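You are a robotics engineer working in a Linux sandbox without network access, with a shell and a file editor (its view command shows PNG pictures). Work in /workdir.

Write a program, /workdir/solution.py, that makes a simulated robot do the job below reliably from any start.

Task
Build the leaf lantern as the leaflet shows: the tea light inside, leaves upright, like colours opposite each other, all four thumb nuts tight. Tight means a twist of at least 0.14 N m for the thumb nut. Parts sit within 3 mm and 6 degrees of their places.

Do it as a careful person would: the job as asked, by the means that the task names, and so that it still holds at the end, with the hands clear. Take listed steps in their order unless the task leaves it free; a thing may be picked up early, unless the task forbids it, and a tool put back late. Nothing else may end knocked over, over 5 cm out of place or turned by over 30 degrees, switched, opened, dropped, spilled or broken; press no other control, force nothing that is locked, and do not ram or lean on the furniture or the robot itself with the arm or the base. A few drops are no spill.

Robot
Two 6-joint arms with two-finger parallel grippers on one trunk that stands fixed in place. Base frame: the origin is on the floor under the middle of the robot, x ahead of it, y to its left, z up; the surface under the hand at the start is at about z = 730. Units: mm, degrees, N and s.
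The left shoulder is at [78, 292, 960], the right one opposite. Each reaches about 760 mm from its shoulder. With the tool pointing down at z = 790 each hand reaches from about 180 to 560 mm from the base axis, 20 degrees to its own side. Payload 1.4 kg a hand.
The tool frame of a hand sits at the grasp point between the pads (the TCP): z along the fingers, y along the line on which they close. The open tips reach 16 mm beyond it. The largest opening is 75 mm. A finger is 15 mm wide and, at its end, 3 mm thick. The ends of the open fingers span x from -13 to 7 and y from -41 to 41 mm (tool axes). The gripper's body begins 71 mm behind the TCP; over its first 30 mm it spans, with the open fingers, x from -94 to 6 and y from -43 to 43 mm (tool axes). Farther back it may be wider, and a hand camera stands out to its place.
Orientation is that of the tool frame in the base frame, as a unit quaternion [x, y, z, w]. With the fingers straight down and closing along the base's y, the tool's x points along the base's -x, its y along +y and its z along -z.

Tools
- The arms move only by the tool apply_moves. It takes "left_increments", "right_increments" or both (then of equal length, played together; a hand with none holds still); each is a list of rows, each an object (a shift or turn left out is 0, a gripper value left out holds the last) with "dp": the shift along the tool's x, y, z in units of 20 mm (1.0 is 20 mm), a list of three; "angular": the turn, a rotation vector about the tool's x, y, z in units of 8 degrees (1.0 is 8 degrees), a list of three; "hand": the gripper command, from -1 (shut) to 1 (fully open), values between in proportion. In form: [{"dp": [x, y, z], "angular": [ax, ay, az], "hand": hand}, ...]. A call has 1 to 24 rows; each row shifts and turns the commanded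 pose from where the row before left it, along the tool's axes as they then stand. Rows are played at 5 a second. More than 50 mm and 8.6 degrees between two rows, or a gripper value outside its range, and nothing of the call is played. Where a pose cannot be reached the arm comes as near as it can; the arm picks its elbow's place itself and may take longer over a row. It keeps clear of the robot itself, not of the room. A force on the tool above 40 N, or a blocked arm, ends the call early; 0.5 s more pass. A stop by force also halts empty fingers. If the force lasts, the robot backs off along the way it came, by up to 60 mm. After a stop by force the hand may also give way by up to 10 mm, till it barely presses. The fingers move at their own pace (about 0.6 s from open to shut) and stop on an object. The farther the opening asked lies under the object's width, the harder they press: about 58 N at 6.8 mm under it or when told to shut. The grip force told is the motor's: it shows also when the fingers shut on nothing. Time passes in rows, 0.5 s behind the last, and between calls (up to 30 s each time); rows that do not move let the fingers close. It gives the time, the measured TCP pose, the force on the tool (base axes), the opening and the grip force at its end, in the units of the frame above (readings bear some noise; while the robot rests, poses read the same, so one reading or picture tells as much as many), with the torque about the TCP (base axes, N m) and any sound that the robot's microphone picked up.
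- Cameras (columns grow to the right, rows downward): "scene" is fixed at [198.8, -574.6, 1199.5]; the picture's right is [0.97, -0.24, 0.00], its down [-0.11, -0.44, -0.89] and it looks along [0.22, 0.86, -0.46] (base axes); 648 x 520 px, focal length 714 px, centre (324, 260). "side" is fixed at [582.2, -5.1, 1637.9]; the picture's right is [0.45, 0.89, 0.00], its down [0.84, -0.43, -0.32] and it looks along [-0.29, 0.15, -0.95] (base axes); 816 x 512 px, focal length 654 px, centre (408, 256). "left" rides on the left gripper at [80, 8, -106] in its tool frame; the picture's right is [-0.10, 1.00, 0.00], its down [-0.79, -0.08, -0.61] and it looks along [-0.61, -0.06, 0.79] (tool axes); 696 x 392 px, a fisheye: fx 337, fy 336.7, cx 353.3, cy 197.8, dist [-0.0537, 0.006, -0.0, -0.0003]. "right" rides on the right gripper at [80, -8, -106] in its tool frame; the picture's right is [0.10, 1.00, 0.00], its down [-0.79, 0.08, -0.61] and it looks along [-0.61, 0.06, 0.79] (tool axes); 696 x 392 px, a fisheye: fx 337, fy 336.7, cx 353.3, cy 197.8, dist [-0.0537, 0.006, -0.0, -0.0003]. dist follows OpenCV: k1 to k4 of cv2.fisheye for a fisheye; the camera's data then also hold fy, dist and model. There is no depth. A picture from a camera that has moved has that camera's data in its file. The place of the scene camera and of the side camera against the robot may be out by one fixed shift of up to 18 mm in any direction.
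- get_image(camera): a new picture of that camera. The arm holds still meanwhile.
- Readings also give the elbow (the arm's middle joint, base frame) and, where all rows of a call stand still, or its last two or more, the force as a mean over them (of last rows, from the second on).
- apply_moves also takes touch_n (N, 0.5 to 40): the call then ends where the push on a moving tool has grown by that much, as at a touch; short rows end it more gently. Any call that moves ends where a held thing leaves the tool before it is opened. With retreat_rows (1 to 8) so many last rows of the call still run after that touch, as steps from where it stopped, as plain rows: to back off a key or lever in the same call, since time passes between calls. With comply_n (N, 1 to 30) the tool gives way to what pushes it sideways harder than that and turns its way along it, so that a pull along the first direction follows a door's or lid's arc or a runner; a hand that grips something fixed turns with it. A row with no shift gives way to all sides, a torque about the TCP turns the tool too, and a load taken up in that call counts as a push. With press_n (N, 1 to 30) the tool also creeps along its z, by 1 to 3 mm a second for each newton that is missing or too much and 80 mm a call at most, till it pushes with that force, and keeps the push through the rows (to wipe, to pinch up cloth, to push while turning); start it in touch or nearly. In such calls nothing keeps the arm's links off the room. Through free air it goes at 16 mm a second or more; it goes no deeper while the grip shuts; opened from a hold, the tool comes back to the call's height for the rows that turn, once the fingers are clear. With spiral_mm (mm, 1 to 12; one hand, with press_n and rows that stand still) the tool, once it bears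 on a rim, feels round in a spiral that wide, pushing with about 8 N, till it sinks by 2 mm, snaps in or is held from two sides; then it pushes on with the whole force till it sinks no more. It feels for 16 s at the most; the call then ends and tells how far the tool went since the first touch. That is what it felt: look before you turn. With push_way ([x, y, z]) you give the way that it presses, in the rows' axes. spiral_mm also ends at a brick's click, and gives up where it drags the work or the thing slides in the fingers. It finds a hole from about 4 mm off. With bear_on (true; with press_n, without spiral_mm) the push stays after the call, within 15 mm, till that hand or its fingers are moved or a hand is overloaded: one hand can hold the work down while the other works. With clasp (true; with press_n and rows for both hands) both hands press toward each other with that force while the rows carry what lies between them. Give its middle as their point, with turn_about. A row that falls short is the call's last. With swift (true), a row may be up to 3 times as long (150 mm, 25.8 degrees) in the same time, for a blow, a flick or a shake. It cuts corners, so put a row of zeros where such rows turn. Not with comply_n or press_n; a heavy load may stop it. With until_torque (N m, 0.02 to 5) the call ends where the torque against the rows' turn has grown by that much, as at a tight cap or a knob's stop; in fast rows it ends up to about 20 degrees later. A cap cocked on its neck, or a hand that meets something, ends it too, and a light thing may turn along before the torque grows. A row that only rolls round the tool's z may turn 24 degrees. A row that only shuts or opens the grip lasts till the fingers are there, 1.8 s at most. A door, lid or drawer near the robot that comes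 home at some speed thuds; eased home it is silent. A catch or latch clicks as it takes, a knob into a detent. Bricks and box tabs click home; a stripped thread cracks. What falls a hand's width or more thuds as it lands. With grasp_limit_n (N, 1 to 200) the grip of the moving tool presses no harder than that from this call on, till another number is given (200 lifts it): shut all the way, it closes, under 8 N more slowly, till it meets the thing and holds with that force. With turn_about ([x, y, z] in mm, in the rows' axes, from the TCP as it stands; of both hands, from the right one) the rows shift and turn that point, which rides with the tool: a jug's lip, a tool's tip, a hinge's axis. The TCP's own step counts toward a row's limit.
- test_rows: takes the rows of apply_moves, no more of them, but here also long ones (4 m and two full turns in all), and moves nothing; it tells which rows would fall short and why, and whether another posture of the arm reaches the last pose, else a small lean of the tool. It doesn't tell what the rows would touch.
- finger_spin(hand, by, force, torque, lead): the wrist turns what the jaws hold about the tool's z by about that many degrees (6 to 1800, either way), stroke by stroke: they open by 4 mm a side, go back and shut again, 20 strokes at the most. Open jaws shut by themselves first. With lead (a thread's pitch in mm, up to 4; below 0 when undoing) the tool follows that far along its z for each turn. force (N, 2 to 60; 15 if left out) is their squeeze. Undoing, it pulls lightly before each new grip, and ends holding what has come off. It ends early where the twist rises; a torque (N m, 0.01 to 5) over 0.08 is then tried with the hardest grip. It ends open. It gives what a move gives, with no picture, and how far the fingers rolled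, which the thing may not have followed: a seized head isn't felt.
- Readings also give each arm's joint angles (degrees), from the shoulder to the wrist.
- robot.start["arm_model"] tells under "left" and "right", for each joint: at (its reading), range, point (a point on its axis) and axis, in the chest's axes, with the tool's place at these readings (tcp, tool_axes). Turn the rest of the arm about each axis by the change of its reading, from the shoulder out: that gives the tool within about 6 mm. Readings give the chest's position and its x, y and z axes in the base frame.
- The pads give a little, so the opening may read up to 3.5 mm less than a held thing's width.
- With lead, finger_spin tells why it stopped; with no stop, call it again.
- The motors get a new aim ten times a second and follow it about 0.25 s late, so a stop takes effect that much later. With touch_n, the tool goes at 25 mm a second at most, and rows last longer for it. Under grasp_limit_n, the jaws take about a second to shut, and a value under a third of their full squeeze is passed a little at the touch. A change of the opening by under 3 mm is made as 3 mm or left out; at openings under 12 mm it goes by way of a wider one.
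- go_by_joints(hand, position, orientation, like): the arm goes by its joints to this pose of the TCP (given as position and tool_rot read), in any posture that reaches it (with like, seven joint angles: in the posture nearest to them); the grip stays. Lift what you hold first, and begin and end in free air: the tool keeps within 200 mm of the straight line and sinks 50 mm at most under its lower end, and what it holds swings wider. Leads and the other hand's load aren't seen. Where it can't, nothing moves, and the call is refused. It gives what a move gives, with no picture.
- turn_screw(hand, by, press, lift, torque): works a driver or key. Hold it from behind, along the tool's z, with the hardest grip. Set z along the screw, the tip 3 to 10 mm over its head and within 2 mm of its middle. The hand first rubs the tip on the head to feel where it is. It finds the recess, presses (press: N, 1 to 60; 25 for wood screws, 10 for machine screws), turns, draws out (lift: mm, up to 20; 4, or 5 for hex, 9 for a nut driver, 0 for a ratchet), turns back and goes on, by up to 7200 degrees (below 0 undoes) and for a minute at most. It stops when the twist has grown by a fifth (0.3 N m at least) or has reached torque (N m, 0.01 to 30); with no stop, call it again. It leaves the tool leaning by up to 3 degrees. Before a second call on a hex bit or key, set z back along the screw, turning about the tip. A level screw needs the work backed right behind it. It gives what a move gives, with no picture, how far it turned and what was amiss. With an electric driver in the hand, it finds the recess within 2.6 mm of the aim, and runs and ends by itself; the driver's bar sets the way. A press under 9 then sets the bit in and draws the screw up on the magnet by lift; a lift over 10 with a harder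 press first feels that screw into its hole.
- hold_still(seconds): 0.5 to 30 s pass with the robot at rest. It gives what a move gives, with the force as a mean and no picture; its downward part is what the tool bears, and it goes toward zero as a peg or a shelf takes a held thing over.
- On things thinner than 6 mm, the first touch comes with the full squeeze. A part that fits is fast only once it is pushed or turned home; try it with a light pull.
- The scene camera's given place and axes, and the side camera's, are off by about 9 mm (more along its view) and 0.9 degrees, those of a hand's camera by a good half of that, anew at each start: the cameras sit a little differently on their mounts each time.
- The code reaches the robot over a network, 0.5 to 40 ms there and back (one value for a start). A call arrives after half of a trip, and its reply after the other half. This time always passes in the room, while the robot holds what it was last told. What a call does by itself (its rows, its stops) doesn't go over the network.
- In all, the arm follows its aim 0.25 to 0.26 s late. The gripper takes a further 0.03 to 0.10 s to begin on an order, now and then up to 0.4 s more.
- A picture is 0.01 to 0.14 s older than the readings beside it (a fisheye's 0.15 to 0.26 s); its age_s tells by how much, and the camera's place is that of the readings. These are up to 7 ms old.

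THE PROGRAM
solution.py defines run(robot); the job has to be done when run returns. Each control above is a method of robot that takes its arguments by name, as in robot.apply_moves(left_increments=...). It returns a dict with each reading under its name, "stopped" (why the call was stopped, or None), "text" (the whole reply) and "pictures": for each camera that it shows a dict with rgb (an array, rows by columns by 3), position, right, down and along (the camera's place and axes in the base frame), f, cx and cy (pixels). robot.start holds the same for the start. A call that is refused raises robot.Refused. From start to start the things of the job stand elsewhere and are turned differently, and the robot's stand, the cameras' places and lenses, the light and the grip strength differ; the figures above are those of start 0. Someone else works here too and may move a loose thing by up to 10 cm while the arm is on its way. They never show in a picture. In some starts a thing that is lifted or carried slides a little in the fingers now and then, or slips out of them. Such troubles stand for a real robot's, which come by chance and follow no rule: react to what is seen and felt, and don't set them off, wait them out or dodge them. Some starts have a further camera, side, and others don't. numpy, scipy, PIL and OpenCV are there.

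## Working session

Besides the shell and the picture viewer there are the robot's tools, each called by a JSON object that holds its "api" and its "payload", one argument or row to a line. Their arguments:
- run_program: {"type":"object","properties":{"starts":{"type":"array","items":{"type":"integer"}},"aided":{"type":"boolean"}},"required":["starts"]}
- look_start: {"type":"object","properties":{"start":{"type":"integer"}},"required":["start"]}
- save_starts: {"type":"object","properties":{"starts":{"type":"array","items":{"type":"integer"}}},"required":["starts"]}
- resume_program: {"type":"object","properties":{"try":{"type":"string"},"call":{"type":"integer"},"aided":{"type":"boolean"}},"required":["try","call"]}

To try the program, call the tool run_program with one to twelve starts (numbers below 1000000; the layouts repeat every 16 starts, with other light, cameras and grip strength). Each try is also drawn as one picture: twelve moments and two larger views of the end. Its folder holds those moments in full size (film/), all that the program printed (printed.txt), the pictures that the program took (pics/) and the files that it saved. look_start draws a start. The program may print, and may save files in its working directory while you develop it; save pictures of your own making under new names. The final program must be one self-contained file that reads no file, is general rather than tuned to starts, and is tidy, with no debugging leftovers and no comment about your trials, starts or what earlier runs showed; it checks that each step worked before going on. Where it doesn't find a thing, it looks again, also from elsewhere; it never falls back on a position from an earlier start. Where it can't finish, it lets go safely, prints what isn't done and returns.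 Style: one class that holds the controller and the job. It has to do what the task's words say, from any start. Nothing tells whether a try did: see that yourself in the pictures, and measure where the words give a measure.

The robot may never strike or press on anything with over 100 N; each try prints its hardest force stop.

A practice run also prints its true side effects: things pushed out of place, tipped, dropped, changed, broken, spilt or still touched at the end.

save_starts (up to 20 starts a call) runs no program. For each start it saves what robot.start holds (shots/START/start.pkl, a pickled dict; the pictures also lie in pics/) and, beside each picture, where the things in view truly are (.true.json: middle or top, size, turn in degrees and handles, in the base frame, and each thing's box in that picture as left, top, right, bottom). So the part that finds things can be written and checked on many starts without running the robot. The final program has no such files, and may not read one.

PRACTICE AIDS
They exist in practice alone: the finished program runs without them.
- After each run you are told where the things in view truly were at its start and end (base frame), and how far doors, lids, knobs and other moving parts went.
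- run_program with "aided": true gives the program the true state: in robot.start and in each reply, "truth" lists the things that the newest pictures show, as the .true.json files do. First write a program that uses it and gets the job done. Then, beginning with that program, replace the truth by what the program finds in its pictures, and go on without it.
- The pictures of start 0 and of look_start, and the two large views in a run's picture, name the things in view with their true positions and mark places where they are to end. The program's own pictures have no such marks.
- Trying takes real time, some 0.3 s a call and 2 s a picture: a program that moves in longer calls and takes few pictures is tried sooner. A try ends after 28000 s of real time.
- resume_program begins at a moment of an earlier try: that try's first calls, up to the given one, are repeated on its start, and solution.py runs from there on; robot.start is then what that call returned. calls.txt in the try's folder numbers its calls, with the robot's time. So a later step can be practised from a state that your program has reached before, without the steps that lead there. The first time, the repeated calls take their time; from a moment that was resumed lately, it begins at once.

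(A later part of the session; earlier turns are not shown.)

```bash
cd /workdir; python3 -c "
import pickle, json, numpy as np
d=pickle.load(open('shots/0/start.pkl','rb'))
for k,v in d.items():
    if k=='pictures':
        for c,p in v.items(): print(c,{a:(b.shape if a=='rgb' else b) for a,b in p.items()})
    else: print(k,':',v)
for s in range(16):
    d=pickle.load(open(f'shots/{s}/start.pkl','rb'))
    print('---',s,d['left_position'],d['right_position'],d['chest position'],[ (c,p['rgb'].shape, p['position'],p['f']) for c,p in d['pictures'].items()])
    T={}
    for c in d['pictures']:
        for t in json.load(open(f'shots/{s}/pics/000_{c}.true.json'))['things']:
            T[(t['name'],tuple(t['centre']))]=t
    for k in sorted(T):
        t=T[k]; print('   ',t['name'],t['centre'],t['size'],t['yaw'],t['tilt'], {a:b for a,b in t.items() if a not in ('name','centre','size','yaw','tilt','box','foot_top_z')})
"
```

```text
stopped : None
text : clock: 0.0
left_position: [275.8, 186.3, 1016.1]
left_tool_rot: [0.002, 1.0, -0.004, -0.002]
left_force: [-0.5, -0.3, 0.0]
left_torque: [-0.04, 0.02, 0.05]
left_grip_width: 75.0
left_grasp_force: 0.1
left_joint angles: [23.3, 3.0, 0.0, 93.4, 83.7, 89.5, 23.2]
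left_elbow: [90.9, 287.2, 1224.0]
right_position: [272.9, -19.1, 961.8]
right_tool_rot: [-0.001, 1.0, 0.0, 0.001]
right_force: [-0.2, -0.3, 0.3]
right_torque: [0.01, 0.02, 0.0]
right_grip_width: 75.0
right_grasp_force: 0.1
right_joint angles: [47.6, 24.2, 0.0, 79.3, 76.4, 90.1, 47.4]
right_elbow: [145.9, -205.1, 1201.0]
chest position: [0.1, -0.0, 959.9]
chest axes: [[1.0, 0.0, 0.0], [0.0, 1.0, 0.0], [0.0, 0.0, 1.0]]
clock : 0.0
left_position : [275.8, 186.3, 1016.1]
left_tool_rot : [0.002, 1.0, -0.004, -0.002]
left_force : [-0.5, -0.3, 0.0]
left_torque : [-0.04, 0.02, 0.05]
left_grip_width : 75.0
left_grasp_force : 0.1
left_joint angles : [23.3, 3.0, 0.0, 93.4, 83.7, 89.5, 23.2]
left_elbow : [90.9, 287.2, 1224.0]
right_position : [272.9, -19.1, 961.8]
right_tool_rot : [-0.001, 1.0, 0.0, 0.001]
right_force : [-0.2, -0.3, 0.3]
right_torque : [0.01, 0.02, 0.0]
right_grip_width : 75.0
right_grasp_force : 0.1
right_joint angles : [47.6, 24.2, 0.0, 79.3, 76.4, 90.1, 47.4]
right_elbow : [145.9, -205.1, 1201.0]
chest position : [0.1, -0.0, 959.9]
chest axes : [[1.0, 0.0, 0.0], [0.0, 1.0, 0.0], [0.0, 0.0, 1.0]]
scene {'position': array([ 198.8, -574.6, 1199.5]), 'right': array([ 0.9698, -0.2437,  0.    ]), 'down': array([-0.1111, -0.4419, -0.8901]), 'along': array([ 0.217 ,  0.8633, -0.4557]), 'f': 714.3, 'cx': 324.0, 'cy': 260.0, 'age_s': 0.077, 'rgb': (520, 648, 3)}
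right {'position': array([ 193.8,  -27.9, 1067.3]), 'right': array([-1.011e-01,  9.949e-01,  6.000e-04]), 'down': array([0.7849, 0.0794, 0.6146]), 'along': array([ 0.6114,  0.0626, -0.7888]), 'f': 337.0, 'cx': 353.3, 'cy': 197.8, 'fy': 336.7, 'dist': array([-0.0537,  0.006 , -0.    , -0.0003]), 'model': 'fisheye', 'age_s': 0.18, 'rgb': (392, 696, 3)}
left {'position': array([ 196.5,  196.3, 1122.5]), 'right': array([ 0.0991,  0.9951, -0.0075]), 'down': array([ 0.7889, -0.074 ,  0.61  ]), 'along': array([ 0.6064, -0.0664, -0.7924]), 'f': 337.0, 'cx': 353.3, 'cy': 197.8, 'fy': 336.7, 'dist': array([-0.0537,  0.006 , -0.    , -0.0003]), 'model': 'fisheye', 'age_s': 0.246, 'rgb': (392, 696, 3)}
side {'position': array([ 582.2,   -5.1, 1637.9]), 'right': array([0.4532, 0.8914, 0.    ]), 'down': array([ 0.8439, -0.429 , -0.3222]), 'along': array([-0.2872,  0.146 , -0.9467]), 'f': 653.6, 'cx': 408.0, 'cy': 256.0, 'age_s': 0.081, 'rgb': (512, 816, 3)}
arm_model : {'left': {'at': [23.34, 2.96, 0.0, 93.41, 83.67, 89.52, 23.19], 'range': [[-148.0, 173.0], [-88.0, 118.0], [0.0, 0.0], [2.0, 175.0], [-88.0, 88.0], [2.0, 178.0], [-118.0, 118.0]], 'point': [[60.0, 300.0, -40.9], [78.4, 292.1, 0.0], [78.4, 292.1, 0.0], [90.9, 286.7, 263.6], [320.5, 187.5, 296.1], [356.8, 171.9, 222.1], [320.4, 187.3, 186.8]], 'axis': [[0.0, 0.0, -1.0], [0.3962, 0.9181, 0.0], [0.0, 0.0, 0.0], [0.3962, 0.9181, 0.0], [0.3962, 0.9181, 0.0], [0.9181, -0.3962, -0.0006], [0.0039, 0.0075, 1.0]], 'slides': [False, False, False, False, False, False, False], 'tcp': [275.9, 186.4, 56.0], 'tool_axes': [[-1.0, 0.0026, 0.0039], [0.0026, 1.0, -0.0075], [-0.0039, -0.0075, -1.0]]}, 'right': {'at': [47.57, 24.17, 0.0, 79.31, 76.39, 90.07, 47.42], 'range': [[-148.0, 173.0], [-88.0, 118.0], [0.0, 0.0], [2.0, 175.0], [-88.0,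 88.0], [2.0, 178.0], [-118.0, 118.0]], 'point': [[60.0, -300.0, -40.9], [73.5, -285.2, 0.0], [73.5, -285.2, 0.0], [146.4, -205.4, 240.8], [316.6, -19.2, 242.1], [343.4, 10.0, 168.2], [316.8, -19.1, 132.8]], 'axis': [[0.0, 0.0, 1.0], [-0.7381, 0.6747, 0.0], [0.0, 0.0, 0.0], [-0.7381, 0.6747, 0.0], [-0.7381, 0.6747, 0.0], [-0.6747, -0.7381, -0.0023], [0.0025, 0.0008, -1.0]], 'slides': [False, False, False, False, False, False, False], 'tcp': [273.1, -19.1, 1.7], 'tool_axes': [[-1.0, -0.0026, -0.0025], [-0.0026, 1.0, 0.0008], [0.0025, 0.0008, -1.0]]}}
--- 0 [275.8, 186.3, 1016.1] [272.9, -19.1, 961.8] [0.1, -0.0, 959.9] [('scene', (520, 648, 3), array([ 198.8, -574.6, 1199.5]), 714.3), ('right', (392, 696, 3), array([ 193.8,  -27.9, 1067.3]), 337.0), ('left', (392, 696, 3), array([ 196.5,  196.3, 1122.5]), 337.0), ('side', (512, 816, 3), array([ 582.2,   -5.1, 1637.9]), 653.6)]
    battery tea light [293.0, -74.0, 755.0] [37.0, 37.0, 33.0] 100.0 0 {}
    grooved post [300.0, 272.0, 789.0] [20.0, 20.0, 100.0] -90.0 0 {}
    grooved post [300.0, 327.0, 789.0] [20.0, 20.0, 100.0] -90.0 0 {}
    grooved post [300.0, 382.0, 789.0] [20.0, 20.0, 100.0] -90.0 0 {}
    grooved post [300.0, 437.0, 789.0] [20.0, 20.0, 100.0] -90.0 0 {}
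    lantern dome [190.0, 109.0, 757.0] [58.0, 58.0, 37.0] 77.0 0 {}
    lantern pane [343.0, -113.0, 788.0] [86.0, 3.0, 98.0] -90.0 2 {}
    lantern pane [388.0, -113.0, 788.0] [86.0, 3.0, 98.0] -90.0 2 {}
    lantern pane [433.0, -113.0, 788.0] [86.0, 3.0, 98.0] -90.0 2 {}
    lantern pane [478.0, -113.0, 788.0] [86.0, 3.0, 98.0] -90.0 2 {}
    lantern roof [422.0, 301.0, 750.0] [132.0, 132.0, 21.0] 138.0 0 {}
    lantern work board [350.0, 122.0, 745.0] [720.0, 350.0, 31.0] -90.0 0 {}
    thumb nut [251.0, 66.0, 746.0] [22.0, 22.0, 14.0] -65.0 0 {}
    thumb nut [288.0, 148.0, 746.0] [22.0, 22.0, 14.0] 158.0 0 {}
    thumb nut [290.0, 24.0, 746.0] [22.0, 22.0, 14.0] 5.0 0 {}
    thumb nut [293.0, 106.0, 746.0] [22.0, 22.0, 14.0] -101.0 0 {}
--- 1 [312.2, 119.1, 961.5] [327.3, -221.0, 983.9] [0.0, -0.1, 959.9] [('scene', (520, 648, 3), array([  52.2, -816.9, 1106.2]), 714.3), ('right', (392, 696, 3), array([ 248.3, -230.2, 1089.2]), 337.0), ('left', (392, 696, 3), array([ 232. ,  128.5, 1067.3]), 337.0), ('side', (512, 816, 3), array([  45.4,  270.7, 2042.5]), 703.4)]
    battery tea light [380.0, -340.0, 755.0] [37.0, 37.0, 33.0] -19.0 0 {}
    grooved post [400.0, 122.0, 789.0] [20.0, 20.0, 100.0] -90.0 0 {}
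    grooved post [400.0, 177.0, 789.0] [20.0, 20.0, 100.0] -90.0 0 {}
    grooved post [400.0, 232.0, 789.0] [20.0, 20.0, 100.0] -90.0 0 {}
    grooved post [400.0, 287.0, 789.0] [20.0, 20.0, 100.0] -90.0 0 {}
    lantern dome [302.0, -321.0, 757.0] [58.0, 58.0, 37.0] 83.0 0 {}
    lantern pane [443.0, -263.0, 788.0] [86.0, 3.0, 98.0] -90.0 2 {}
    lantern pane [488.0, -263.0, 788.0] [86.0, 3.0, 98.0] -90.0 2 {}
    lantern pane [533.0, -263.0, 788.0] [86.0, 3.0, 98.0] -90.0 2 {}
    lantern pane [578.0, -263.0, 788.0] [86.0, 3.0, 98.0] -90.0 2 {}
    lantern roof [512.0, 176.0, 749.0] [132.0, 132.0, 21.0] -14.0 0 {}
    lantern work board [450.0, -28.0, 745.0] [720.0, 350.0, 31.0] -90.0 0 {}
    thumb nut [341.0, 77.0, 746.0] [22.0, 22.0, 14.0] -170.0 0 {}
    thumb nut [342.0, -53.0, 746.0] [22.0, 22.0, 14.0] -168.0 0 {}
    thumb nut [393.0, -56.0, 746.0] [22.0, 22.0, 14.0] 22.0 0 {}
    thumb nut [403.0, 2.0, 746.0] [22.0, 22.0, 14.0] -112.0 0 {}
--- 2 [260.9, 458.0, 997.6] [259.8, -465.1, 960.4] [-0.1, -0.1, 959.9] [('scene', (520, 648, 3), array([ 112.4, 1208.1, 1100.7]), 714.3), ('right', (392, 696, 3), array([ 181.2, -472. , 1066.3]), 337.0), ('left', (392, 696, 3), array([ 180.3,  465. , 1103.5]), 337.0), ('side', (512, 816, 3), array([ 106.2,    8.4, 1777.9]), 596.3)]
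    battery tea light [407.0, -220.0, 755.0] [37.0, 37.0, 33.0] -16.0 0 {}
    grooved post [400.0, 122.0, 789.0] [20.0, 20.0, 100.0] -90.0 0 {}
    grooved post [400.0, 177.0, 789.0] [20.0, 20.0, 100.0] -90.0 0 {}
    grooved post [400.0, 232.0, 789.0] [20.0, 20.0, 100.0] -90.0 0 {}
    grooved post [400.0, 287.0, 789.0] [20.0, 20.0, 100.0] -90.0 0 {}
    lantern dome [495.0, -162.0, 757.0] [58.0, 58.0, 37.0] -141.0 0 {}
    lantern pane [447.0, -263.0, 788.0] [86.0, 3.0, 98.0] -90.0 2 {}
    lantern pane [489.0, -263.0, 788.0] [86.0, 3.0, 98.0] -90.0 1 {}
    lantern pane [533.0, -263.0, 788.0] [86.0, 3.0, 98.0] -90.0 2 {}
    lantern pane [578.0, -263.0, 788.0] [86.0, 3.0, 98.0] -90.0 2 {}
    lantern roof [565.0, 254.0, 749.0] [132.0, 132.0, 21.0] -175.0 0 {}
    leaf pane [446.0, 458.0, 739.0] [64.0, 36.0, 19.0] 0.0 0 {}
    thumb nut [345.0, -3.0, 746.0] [22.0, 22.0, 14.0] -90.0 0 {}
    thumb nut [347.0, -45.0, 746.0] [22.0, 22.0, 14.0] -137.0 0 {}
    thumb nut [405.0, -106.0, 747.0] [22.0, 22.0, 14.0] 169.0 6 {}
    thumb nut [487.0, 69.0, 747.0] [22.0, 22.0, 14.0] -90.0 9 {}
--- 3 [359.7, 219.4, 961.6] [267.2, -59.0, 961.4] [-0.0, 0.1, 959.9] [('scene', (520, 648, 3), array([  58.4,  823.7, 1062.3]), 592.4), ('right', (392, 696, 3), array([ 188.2,  -67. , 1066.6]), 337.0), ('left', (392, 696, 3), array([ 278.7,  227.2, 1067.1]), 337.0), ('side', (512, 816, 3), array([  65.1, -208.9, 1697.7]), 603.5)]
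    battery tea light [228.0, -44.0, 755.0] [37.0, 37.0, 33.0] 154.0 0 {}
    grooved post [350.0, 172.0, 789.0] [20.0, 20.0, 100.0] -90.0 0 {}
    grooved post [350.0, 227.0, 789.0] [20.0, 20.0, 100.0] -90.0 0 {}
    grooved post [350.0, 282.0, 789.0] [20.0, 20.0, 100.0] -90.0 0 {}
    grooved post [350.0, 337.0, 789.0] [20.0, 20.0, 100.0] -90.0 0 {}
    lantern dome [332.0, -302.0, 757.0] [58.0, 58.0, 37.0] 10.0 0 {}
    lantern pane [393.0, -213.0, 788.0] [86.0, 3.0, 98.0] -90.0 2 {}
    lantern pane [438.0, -213.0, 788.0] [86.0, 3.0, 98.0] -90.0 2 {}
    lantern pane [483.0, -213.0, 788.0] [86.0, 3.0, 98.0] -90.0 2 {}
    lantern pane [528.0, -213.0, 788.0] [86.0, 3.0, 98.0] -90.0 2 {}
    lantern roof [534.0, 322.0, 749.0] [132.0, 132.0, 21.0] -94.0 0 {}
    lantern work board [400.0, 22.0, 745.0] [720.0, 350.0, 31.0] -90.0 0 {}
    thumb nut [295.0, -63.0, 746.0] [22.0, 22.0, 14.0] -90.0 0 {}
    thumb nut [295.0, -8.0, 746.0] [22.0, 22.0, 14.0] -90.0 0 {}
    thumb nut [329.0, 131.0, 746.0] [22.0, 22.0, 14.0] 95.0 0 {}
    thumb nut [347.0, -85.0, 746.0] [22.0, 22.0, 14.0] -145.0 0 {}
--- 4 [267.3, 60.0, 961.2] [353.1, -176.0, 961.4] [-0.1, -0.2, 959.9] [('scene', (520, 648, 3), array([  -6.3, 1038.9, 1177.8]), 714.3), ('right', (392, 696, 3), array([ 274.3, -183.7, 1067.2]), 337.0), ('left', (392, 696, 3), array([ 186.6,   67.3, 1067. ]), 337.0), ('side', (512, 816, 3), array([ 455.1, -103.2, 1754.7]), 512.5)]
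    battery tea light [410.0, -379.0, 755.0] [37.0, 37.0, 33.0] -89.0 0 {}
    grooved post [350.0, 122.0, 789.0] [20.0, 20.0, 100.0] -90.0 0 {}
    grooved post [350.0, 177.0, 789.0] [20.0, 20.0, 100.0] -90.0 0 {}
    grooved post [350.0, 232.0, 789.0] [20.0, 20.0, 100.0] -90.0 0 {}
    grooved post [350.0, 287.0, 789.0] [20.0, 20.0, 100.0] -90.0 0 {}
    lantern dome [479.0, -161.0, 757.0] [58.0, 58.0, 37.0] 86.0 0 {}
    lantern pane [393.0, -263.0, 788.0] [86.0, 3.0, 98.0] -90.0 2 {}
    lantern pane [438.0, -263.0, 788.0] [86.0, 3.0, 98.0] -90.0 2 {}
    lantern pane [483.0, -263.0, 788.0] [86.0, 3.0, 98.0] -90.0 2 {}
    lantern pane [528.0, -263.0, 788.0] [86.0, 3.0, 98.0] -90.0 2 {}
    lantern roof [498.0, 178.0, 749.0] [132.0, 132.0, 21.0] -53.0 0 {}
    lantern work board [400.0, -28.0, 745.0] [720.0, 350.0, 31.0] -90.0 0 {}
    thumb nut [295.0, -113.0, 746.0] [22.0, 22.0, 14.0] -90.0 0 {}
    thumb nut [336.0, -7.0, 746.0] [22.0, 22.0, 14.0] 51.0 0 {}
    thumb nut [353.0, 43.0, 747.0] [22.0, 22.0, 14.0] -167.0 5 {}
    thumb nut [358.0, -102.0, 747.0] [22.0, 22.0, 14.0] -28.0 9 {}
--- 5 [254.1, 474.9, 961.4] [268.5, -452.3, 960.4] [-0.0, 0.0, 959.9] [('scene', (520, 648, 3), array([ 851. ,  793.1, 1118.2]), 545.4), ('right', (392, 696, 3), array([ 188.5, -459.1, 1066.3]), 337.0), ('left', (392, 696, 3), array([ 175.7,  481.6, 1067.6]), 337.0), ('side', (512, 816, 3), array([ 111.6,  212.5, 1759.5]), 644.8)]
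    battery tea light [331.0, -211.0, 755.0] [37.0, 37.0, 33.0] -70.0 0 {}
    grooved post [450.0, 172.0, 789.0] [20.0, 20.0, 100.0] -90.0 0 {}
    grooved post [450.0, 227.0, 789.0] [20.0, 20.0, 100.0] -90.0 0 {}
    grooved post [450.0, 282.0, 789.0] [20.0, 20.0, 100.0] -90.0 0 {}
    grooved post [450.0, 337.0, 789.0] [20.0, 20.0, 100.0] -90.0 0 {}
    lantern dome [332.0, -73.0, 757.0] [58.0, 58.0, 37.0] 172.0 0 {}
    lantern pane [493.0, -213.0, 788.0] [86.0, 3.0, 98.0] -90.0 2 {}
    lantern pane [538.0, -213.0, 788.0] [86.0, 3.0, 98.0] -90.0 2 {}
    lantern pane [583.0, -213.0, 788.0] [86.0, 3.0, 98.0] -90.0 2 {}
    lantern pane [628.0, -213.0, 788.0] [86.0, 3.0, 98.0] -90.0 2 {}
    lantern roof [607.0, 341.0, 749.0] [132.0, 132.0, 21.0] 135.0 0 {}
    leaf pane [496.0, 508.0, 739.0] [64.0, 36.0, 19.0] 0.0 0 {}
    thumb nut [396.0, 47.0, 746.0] [22.0, 22.0, 14.0] 113.0 0 {}
    thumb nut [441.0, 76.0, 746.0] [22.0, 22.0, 14.0] -83.0 0 {}
    thumb nut [469.0, 130.0, 746.0] [22.0, 22.0, 14.0] -121.0 0 {}
    thumb nut [470.0, -74.0, 747.0] [22.0, 22.0, 14.0] -29.0 10 {}
--- 6 [342.0, 199.7, 961.4] [265.6, -68.1, 992.5] [-0.3, -0.1, 960.0] [('scene', (520, 648, 3), array([  104. , -1160.8,  1306.4]), 714.3), ('right', (392, 696, 3), array([ 186.3,  -75.7, 1098.1]), 337.0), ('left', (392, 696, 3), array([ 260.8,  206.9, 1066.8]), 337.0), ('side', (512, 816, 3), array([ -50.1, -270.3, 2034.8]), 703.4)]
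    battery tea light [191.0, 38.0, 755.0] [37.0, 37.0, 33.0] -123.0 0 {}
    grooved post [300.0, 122.0, 789.0] [20.0, 20.0, 100.0] -90.0 0 {}
    grooved post [300.0, 177.0, 789.0] [20.0, 20.0, 100.0] -90.0 0 {}
    grooved post [300.0, 232.0, 789.0] [20.0, 20.0, 100.0] -90.0 0 {}
    grooved post [300.0, 287.0, 789.0] [20.0, 20.0, 100.0] -90.0 0 {}
    lantern dome [249.0, -386.0, 757.0] [58.0, 58.0, 37.0] -15.0 0 {}
    lantern pane [344.0, -263.0, 788.0] [86.0, 3.0, 98.0] -90.0 2 {}
    lantern pane [389.0, -263.0, 788.0] [86.0, 3.0, 98.0] -90.0 2 {}
    lantern pane [434.0, -263.0, 788.0] [86.0, 3.0, 98.0] -90.0 2 {}
    lantern pane [479.0, -263.0, 788.0] [86.0, 3.0, 98.0] -90.0 2 {}
    lantern roof [417.0, 218.0, 749.0] [132.0, 132.0, 21.0] 92.0 0 {}
    lantern work board [350.0, -28.0, 745.0] [720.0, 350.0, 31.0] -90.0 0 {}
    thumb nut [245.0, -35.0, 746.0] [22.0, 22.0, 14.0] -118.0 0 {}
    thumb nut [284.0, -33.0, 746.0] [22.0, 22.0, 14.0] 175.0 0 {}
    thumb nut [299.0, 58.0, 746.0] [22.0, 22.0, 14.0] -121.0 0 {}
    thumb nut [302.0, -87.0, 746.0] [22.0, 22.0, 14.0] 162.0 0 {}
--- 7 [297.0, 327.1, 961.3] [304.8, -382.9, 961.2] [-0.1, -0.1, 960.0] [('scene', (520, 648, 3), array([   96.8, -1132.7,  1168.6]), 714.3), ('right', (392, 696, 3), array([ 226.1, -391. , 1067. ]), 337.0), ('left', (392, 696, 3), array([ 217.1,  336.1, 1067.2]), 337.0), ('side', (512, 816, 3), array([ 193.4,  -15.2, 1781.5]), 598.2)]
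    battery tea light [294.0, -141.0, 755.0] [37.0, 37.0, 33.0] 67.0 0 {}
    grooved post [300.0, 272.0, 789.0] [20.0, 20.0, 100.0] -90.0 0 {}
    grooved post [300.0, 327.0, 789.0] [20.0, 20.0, 100.0] -90.0 0 {}
    grooved post [300.0, 382.0, 789.0] [20.0, 20.0, 100.0] -90.0 0 {}
    grooved post [300.0, 437.0, 789.0] [20.0, 20.0, 100.0] -90.0 0 {}
    lantern dome [476.0, -3.0, 757.0] [58.0, 58.0, 37.0] 88.0 0 {}
    lantern pane [343.0, -113.0, 788.0] [86.0, 3.0, 98.0] -90.0 2 {}
    lantern pane [388.0, -113.0, 788.0] [86.0, 3.0, 98.0] -90.0 2 {}
    lantern pane [433.0, -113.0, 788.0] [86.0, 3.0, 98.0] -90.0 2 {}
    lantern pane [478.0, -113.0, 788.0] [86.0, 3.0, 98.0] -90.0 2 {}
    lantern roof [412.0, 385.0, 749.0] [132.0, 132.0, 21.0] 170.0 0 {}
    lantern work board [350.0, 122.0, 745.0] [720.0, 350.0, 31.0] -90.0 0 {}
    thumb nut [246.0, 154.0, 746.0] [22.0, 22.0, 14.0] 163.0 0 {}
    thumb nut [286.0, 173.0, 746.0] [22.0, 22.0, 14.0] -87.0 0 {}
    thumb nut [293.0, 35.0, 746.0] [22.0, 22.0, 14.0] -132.0 0 {}
    thumb nut [353.0, 229.0, 746.0] [22.0, 22.0, 14.0] 45.0 0 {}
--- 8 [296.2, 153.7, 1012.2] [279.6, -435.9, 1022.8] [-0.2, -0.2, 960.0] [('scene', (520, 648, 3), array([ 136.8,  727. , 1228.9]), 679.4), ('right', (392, 696, 3), array([ 199.4, -442. , 1128.8]), 337.0), ('left', (392, 696, 3), array([ 217.7,  161.5, 1118.2]), 337.0), ('side', (512, 816, 3), array([ 498.1,  218.8, 1759.9]), 684.2)]
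    battery tea light [438.0, -95.0, 755.0] [37.0, 37.0, 33.0] -173.0 0 {}
    grooved post [400.0, 172.0, 789.0] [20.0, 20.0, 100.0] -90.0 0 {}
    grooved post [400.0, 227.0, 789.0] [20.0, 20.0, 100.0] -90.0 0 {}
    grooved post [400.0, 282.0, 789.0] [20.0, 20.0, 100.0] -90.0 0 {}
    grooved post [400.0, 337.0, 789.0] [20.0, 20.0, 100.0] -90.0 0 {}
    lantern dome [399.0, -246.0, 757.0] [58.0, 58.0, 37.0] 93.0 0 {}
    lantern pane [443.0, -213.0, 788.0] [86.0, 3.0, 98.0] -90.0 2 {}
    lantern pane [488.0, -213.0, 788.0] [86.0, 3.0, 98.0] -90.0 2 {}
    lantern pane [533.0, -213.0, 788.0] [86.0, 3.0, 98.0] -90.0 2 {}
    lantern pane [578.0, -213.0, 788.0] [86.0, 3.0, 98.0] -90.0 2 {}
    lantern roof [555.0, 251.0, 749.0] [132.0, 132.0, 21.0] -112.0 0 {}
    lantern work board [450.0, 22.0, 745.0] [720.0, 350.0, 31.0] -90.0 0 {}
    thumb nut [345.0, 111.0, 746.0] [22.0, 22.0, 14.0] -52.0 0 {}
    thumb nut [375.0, -39.0, 746.0] [22.0, 22.0, 14.0] 6.0 0 {}
    thumb nut [388.0, 115.0, 746.0] [22.0, 22.0, 14.0] 154.0 0 {}
    thumb nut [411.0, 33.0, 747.0] [22.0, 22.0, 14.0] 124.0 0 {}
--- 9 [292.4, 161.2, 1017.9] [287.2, -425.4, 960.1] [0.1, 0.1, 960.1] [('scene', (520, 648, 3), array([ 180.7,  775.4, 1262.2]), 619.5), ('right', (392, 696, 3), array([ 209.1, -432.6, 1066.3]), 337.0), ('left', (392, 696, 3), array([ 211.7,  169.8, 1123.9]), 337.0), ('side', (512, 816, 3), array([  46.1,  -78.5, 1736.4]), 703.4)]
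    battery tea light [456.0, -70.0, 755.0] [37.0, 37.0, 33.0] 114.0 0 {}
    grooved post [350.0, 222.0, 789.0] [20.0, 20.0, 100.0] -90.0 0 {}
    grooved post [350.0, 277.0, 789.0] [20.0, 20.0, 100.0] -90.0 0 {}
    grooved post [350.0, 332.0, 789.0] [20.0, 20.0, 100.0] -90.0 0 {}
    grooved post [350.0, 387.0, 789.0] [20.0, 20.0, 100.0] -90.0 0 {}
    lantern dome [293.0, -167.0, 757.0] [58.0, 58.0, 37.0] -25.0 0 {}
    lantern pane [393.0, -163.0, 788.0] [86.0, 3.0, 98.0] -90.0 2 {}
    lantern pane [438.0, -163.0, 788.0] [86.0, 3.0, 98.0] -90.0 2 {}
    lantern pane [483.0, -163.0, 788.0] [86.0, 3.0, 98.0] -90.0 2 {}
    lantern pane [528.0, -163.0, 788.0] [86.0, 3.0, 98.0] -90.0 2 {}
    lantern roof [498.0, 319.0, 749.0] [132.0, 132.0, 21.0] 77.0 0 {}
    lantern work board [400.0, 72.0, 745.0] [720.0, 350.0, 31.0] -90.0 0 {}
    thumb nut [324.0, 186.0, 746.0] [22.0, 22.0, 14.0] -169.0 0 {}
    thumb nut [336.0, -13.0, 746.0] [22.0, 22.0, 14.0] 148.0 0 {}
    thumb nut [343.0, 76.0, 746.0] [22.0, 22.0, 14.0] 82.0 0 {}
    thumb nut [374.0, 178.0, 746.0] [22.0, 22.0, 14.0] 153.0 0 {}
--- 10 [271.3, 286.4, 961.4] [307.9, -375.7, 959.6] [0.1, -0.1, 960.0] [('scene', (520, 648, 3), array([  61. , 1218. , 1115.8]), 714.3), ('right', (392, 696, 3), array([ 229.2, -381.6, 1065.7]), 337.0), ('left', (392, 696, 3), array([ 191.4,  293.7, 1067.9]), 337.0), ('side', (512, 816, 3), array([ 247.7, -232.8, 1752.6]), 606.3)]
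    battery tea light [263.0, 159.0, 752.0] [37.0, 37.0, 33.0] 131.0 24 {}
    grooved post [400.0, 272.0, 789.0] [20.0, 20.0, 100.0] -90.0 0 {}
    grooved post [400.0, 327.0, 789.0] [20.0, 20.0, 100.0] -90.0 0 {}
    grooved post [400.0, 382.0, 789.0] [20.0, 20.0, 100.0] -90.0 0 {}
    grooved post [400.0, 437.0, 789.0] [20.0, 20.0, 100.0] -90.0 0 {}
    lantern dome [530.0, -219.0, 757.0] [58.0, 58.0, 37.0] -69.0 0 {}
    lantern pane [443.0, -113.0, 788.0] [86.0, 3.0, 98.0] -90.0 2 {}
    lantern pane [488.0, -113.0, 788.0] [86.0, 3.0, 98.0] -90.0 2 {}
    lantern pane [533.0, -113.0, 788.0] [86.0, 3.0, 98.0] -90.0 2 {}
    lantern pane [578.0, -113.0, 788.0] [86.0, 3.0, 98.0] -90.0 2 {}
    lantern roof [553.0, 369.0, 749.0] [132.0, 132.0, 21.0] -105.0 0 {}
    lantern work board [450.0, 122.0, 745.0] [720.0, 350.0, 31.0] -90.0 0 {}
    thumb nut [345.0, 92.0, 746.0] [22.0, 22.0, 14.0] -90.0 0 {}
    thumb nut [361.0, 175.0, 746.0] [22.0, 22.0, 14.0] -80.0 0 {}
    thumb nut [406.0, 38.0, 747.0] [22.0, 22.0, 14.0] -46.0 7 {}
    thumb nut [411.0, 109.0, 747.0] [22.0, 22.0, 14.0] -42.0 0 {}
--- 11 [271.4, 448.5, 960.3] [250.9, -478.7, 961.3] [0.0, -0.2, 959.8] [('scene', (520, 648, 3), array([ 821.1, -757.4, 1242.6]), 567.4), ('right', (392, 696, 3), array([ 170.6, -484.8, 1067.1]), 337.0), ('left', (392, 696, 3), array([ 192.9,  454.6, 1066.5]), 337.0), ('side', (512, 816, 3), array([  98. ,  172.2, 1760.3]), 584.8)]
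    battery tea light [338.0, -103.0, 755.0] [37.0, 37.0, 33.0] -75.0 0 {}
    grooved post [450.0, 72.0, 789.0] [20.0, 20.0, 100.0] -90.0 0 {}
    grooved post [450.0, 127.0, 789.0] [20.0, 20.0, 100.0] -90.0 0 {}
    grooved post [450.0, 182.0, 789.0] [20.0, 20.0, 100.0] -90.0 0 {}
    grooved post [450.0, 237.0, 789.0] [20.0, 20.0, 100.0] -90.0 0 {}
    lantern dome [368.0, -420.0, 757.0] [58.0, 58.0, 37.0] 42.0 0 {}
    lantern pane [493.0, -313.0, 788.0] [86.0, 3.0, 98.0] -90.0 2 {}
    lantern pane [538.0, -313.0, 788.0] [86.0, 3.0, 98.0] -90.0 2 {}
    lantern pane [583.0, -313.0, 788.0] [86.0, 3.0, 98.0] -90.0 2 {}
    lantern pane [628.0, -313.0, 788.0] [86.0, 3.0, 98.0] -90.0 2 {}
    lantern roof [589.0, 133.0, 749.0] [132.0, 132.0, 21.0] 79.0 0 {}
    leaf pane [496.0, 408.0, 739.0] [64.0, 36.0, 19.0] 0.0 0 {}
    thumb nut [437.0, -128.0, 746.0] [22.0, 22.0, 14.0] -28.0 0 {}
    thumb nut [446.0, -28.0, 746.0] [22.0, 22.0, 14.0] 57.0 0 {}
    thumb nut [491.0, -189.0, 746.0] [22.0, 22.0, 14.0] 121.0 0 {}
    thumb nut [535.0, 22.0, 747.0] [22.0, 22.0, 14.0] 38.0 6 {}
--- 12 [250.1, 478.9, 961.1] [272.8, -447.9, 960.7] [0.1, -0.0, 960.0] [('scene', (520, 648, 3), array([    3.3, -1170.1,  1107.5]), 714.3), ('right', (392, 696, 3), array([ 192.2, -453.7, 1066.3]), 337.0), ('left', (392, 696, 3), array([ 171.1,  484.6, 1066.9]), 337.0), ('side', (512, 816, 3), array([ 294.1, -186.8, 1811.7]), 617.8)]
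    battery tea light [315.0, -1.0, 752.0] [37.0, 37.0, 33.0] -65.0 27 {}
    grooved post [450.0, 122.0, 789.0] [20.0, 20.0, 100.0] -90.0 0 {}
    grooved post [450.0, 177.0, 789.0] [20.0, 20.0, 100.0] -90.0 0 {}
    grooved post [450.0, 232.0, 789.0] [20.0, 20.0, 100.0] -90.0 0 {}
    grooved post [450.0, 287.0, 789.0] [20.0, 20.0, 100.0] -90.0 0 {}
    lantern dome [370.0, -250.0, 757.0] [58.0, 58.0, 37.0] 64.0 0 {}
    lantern pane [493.0, -263.0, 788.0] [86.0, 3.0, 98.0] -90.0 2 {}
    lantern pane [538.0, -263.0, 788.0] [86.0, 3.0, 98.0] -90.0 2 {}
    lantern pane [583.0, -263.0, 788.0] [86.0, 3.0, 98.0] -90.0 2 {}
    lantern pane [628.0, -263.0, 788.0] [86.0, 3.0, 98.0] -90.0 2 {}
    lantern roof [633.0, 274.0, 749.0] [132.0, 132.0, 21.0] 91.0 0 {}
    leaf pane [496.0, 458.0, 739.0] [64.0, 36.0, 19.0] 0.0 0 {}
    thumb nut [397.0, -30.0, 746.0] [22.0, 22.0, 14.0] -91.0 0 {}
    thumb nut [437.0, 9.0, 746.0] [22.0, 22.0, 14.0] -136.0 0 {}
    thumb nut [455.0, 52.0, 747.0] [22.0, 22.0, 14.0] -15.0 6 {}
    thumb nut [470.0, -133.0, 746.0] [22.0, 22.0, 14.0] 7.0 0 {}
--- 13 [348.4, 182.7, 961.7] [312.1, -118.9, 961.8] [0.1, 0.0, 960.0] [('scene', (520, 648, 3), array([ -21.4, -708.2, 1184.2]), 648.2), ('right', (392, 696, 3), array([ 233.4, -126.8, 1067.5]), 337.0), ('left', (392, 696, 3), array([ 268.6,  190.8, 1068.2]), 337.0), ('side', (512, 816, 3), array([ 100.5, -111.7, 2042.6]), 703.4)]
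    battery tea light [287.0, -47.0, 755.0] [37.0, 37.0, 33.0] 139.0 0 {}
    grooved post [350.0, 122.0, 789.0] [20.0, 20.0, 100.0] -90.0 0 {}
    grooved post [350.0, 177.0, 789.0] [20.0, 20.0, 100.0] -90.0 0 {}
    grooved post [350.0, 232.0, 789.0] [20.0, 20.0, 100.0] -90.0 0 {}
    grooved post [350.0, 287.0, 789.0] [20.0, 20.0, 100.0] -90.0 0 {}
    lantern dome [343.0, -361.0, 757.0] [58.0, 58.0, 37.0] 95.0 0 {}
    lantern pane [393.0, -263.0, 788.0] [86.0, 3.0, 98.0] -90.0 2 {}
    lantern pane [438.0, -263.0, 788.0] [86.0, 3.0, 98.0] -90.0 2 {}
    lantern pane [483.0, -263.0, 788.0] [86.0, 3.0, 98.0] -90.0 2 {}
    lantern pane [528.0, -263.0, 788.0] [86.0, 3.0, 98.0] -90.0 2 {}
    lantern roof [513.0, 149.0, 749.0] [132.0, 132.0, 21.0] 3.0 0 {}
    lantern work board [400.0, -28.0, 745.0] [720.0, 350.0, 31.0] -90.0 0 {}
    thumb nut [295.0, 52.0, 746.0] [22.0, 22.0, 14.0] -90.0 0 {}
    thumb nut [340.0, -15.0, 746.0] [22.0, 22.0, 14.0] 96.0 0 {}
    thumb nut [343.0, -91.0, 746.0] [22.0, 22.0, 14.0] 26.0 0 {}
    thumb nut [347.0, -137.0, 746.0] [22.0, 22.0, 14.0] 20.0 0 {}
--- 14 [299.9, 256.3, 961.2] [271.6, -27.7, 961.6] [-0.0, 0.1, 960.1] [('scene', (520, 648, 3), array([  34.3,  787.5, 1147.4]), 605.0), ('right', (392, 696, 3), array([ 191.6,  -37. , 1067.2]), 337.0), ('left', (392, 696, 3), array([ 221.4,  265.5, 1067.3]), 337.0), ('side', (512, 816, 3), array([ 116.3, -143.5, 1700.8]), 703.4)]
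    battery tea light [232.0, 106.0, 755.0] [37.0, 37.0, 33.0] 138.0 0 {}
    grooved post [300.0, 172.0, 789.0] [20.0, 20.0, 100.0] -90.0 0 {}
    grooved post [300.0, 227.0, 789.0] [20.0, 20.0, 100.0] -90.0 0 {}
    grooved post [300.0, 282.0, 789.0] [20.0, 20.0, 100.0] -90.0 0 {}
    grooved post [300.0, 337.0, 789.0] [20.0, 20.0, 100.0] -90.0 0 {}
    lantern dome [222.0, -264.0, 757.0] [58.0, 58.0, 37.0] -161.0 0 {}
    lantern pane [344.0, -213.0, 788.0] [86.0, 3.0, 98.0] -90.0 2 {}
    lantern pane [389.0, -213.0, 788.0] [86.0, 3.0, 98.0] -90.0 2 {}
    lantern pane [434.0, -213.0, 788.0] [86.0, 3.0, 98.0] -90.0 2 {}
    lantern pane [479.0, -213.0, 788.0] [86.0, 3.0, 98.0] -90.0 2 {}
    lantern roof [422.0, 292.0, 749.0] [132.0, 132.0, 21.0] -51.0 0 {}
    lantern work board [350.0, 22.0, 745.0] [720.0, 350.0, 31.0] -90.0 0 {}
    thumb nut [245.0, -8.0, 746.0] [22.0, 22.0, 14.0] -90.0 0 {}
    thumb nut [295.0, -86.0, 746.0] [22.0, 22.0, 14.0] -167.0 0 {}
    thumb nut [298.0, 113.0, 746.0] [22.0, 22.0, 14.0] -153.0 0 {}
    thumb nut [301.0, 30.0, 746.0] [22.0, 22.0, 14.0] 122.0 0 {}
--- 15 [255.4, 471.5, 989.4] [265.7, -452.3, 1012.6] [-0.1, 0.1, 959.9] [('scene', (520, 648, 3), array([ -240.4, -1054.1,  1139.4]), 714.3), ('right', (392, 696, 3), array([ 186.3, -459.2, 1118.4]), 337.0), ('left', (392, 696, 3), array([ 175.8,  478.9, 1095.3]), 337.0), ('side', (512, 816, 3), array([ 144.9,   -2.4, 1796.4]), 585.4)]
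    battery tea light [335.0, -114.0, 755.0] [37.0, 37.0, 33.0] 34.0 0 {}
    grooved post [450.0, 122.0, 789.0] [20.0, 20.0, 100.0] -90.0 0 {}
    grooved post [450.0, 177.0, 789.0] [20.0, 20.0, 100.0] -90.0 0 {}
    grooved post [450.0, 232.0, 789.0] [20.0, 20.0, 100.0] -90.0 0 {}
    grooved post [450.0, 287.0, 789.0] [20.0, 20.0, 100.0] -90.0 0 {}
    lantern dome [340.0, -202.0, 757.0] [58.0, 58.0, 37.0] 87.0 0 {}
    lantern pane [493.0, -263.0, 788.0] [86.0, 3.0, 98.0] -90.0 2 {}
    lantern pane [538.0, -263.0, 788.0] [86.0, 3.0, 98.0] -90.0 2 {}
    lantern pane [583.0, -263.0, 788.0] [86.0, 3.0, 98.0] -90.0 2 {}
    lantern pane [628.0, -263.0, 788.0] [86.0, 3.0, 98.0] -90.0 2 {}
    lantern roof [553.0, 216.0, 749.0] [132.0, 132.0, 21.0] -4.0 0 {}
    leaf pane [496.0, 458.0, 739.0] [64.0, 36.0, 19.0] 0.0 0 {}
    thumb nut [401.0, -27.0, 746.0] [22.0, 22.0, 14.0] 117.0 0 {}
    thumb nut [447.0, 53.0, 746.0] [22.0, 22.0, 14.0] 48.0 0 {}
    thumb nut [456.0, -47.0, 747.0] [22.0, 22.0, 14.0] -17.0 7 {}
    thumb nut [504.0, 79.0, 746.0] [22.0, 22.0, 14.0] -101.0 0 {}
```

```bash
cd /workdir; mkdir -p v; python3 -c "
import pickle, cv2, numpy as np
for cam in ['scene','side']:
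  for b in range(4):
    ims=[]
    for s in range(b*4,b*4+4):
        d=pickle.load(open(f'shots/{s}/start.pkl','rb'))
        im=d['pictures'][cam]['rgb'][:,:,::-1].copy()
        cv2.putText(im,str(s),(5,25),0,1,(0,0,255),2)
        ims.append(im)
    cv2.imwrite(f'v/{cam}{b}.png',np.vstack([np.hstack(ims[:2]),np.hstack(ims[2:])]))
d=pickle.load(open(f'shots/0/start.pkl','rb'))
im=d['pictures']['scene']['rgb'][:,:,::-1]
cv2.imwrite('v/a.png',cv2.resize(im[30:390,390:648],None,fx=3.5,fy=3.5,interpolation=cv2.INTER_CUBIC))
cv2.imwrite('v/b.png',cv2.resize(im[150:510,120:550],None,fx=3,fy=3,interpolation=cv2.INTER_CUBIC))
"
```

```text
(no output)
```

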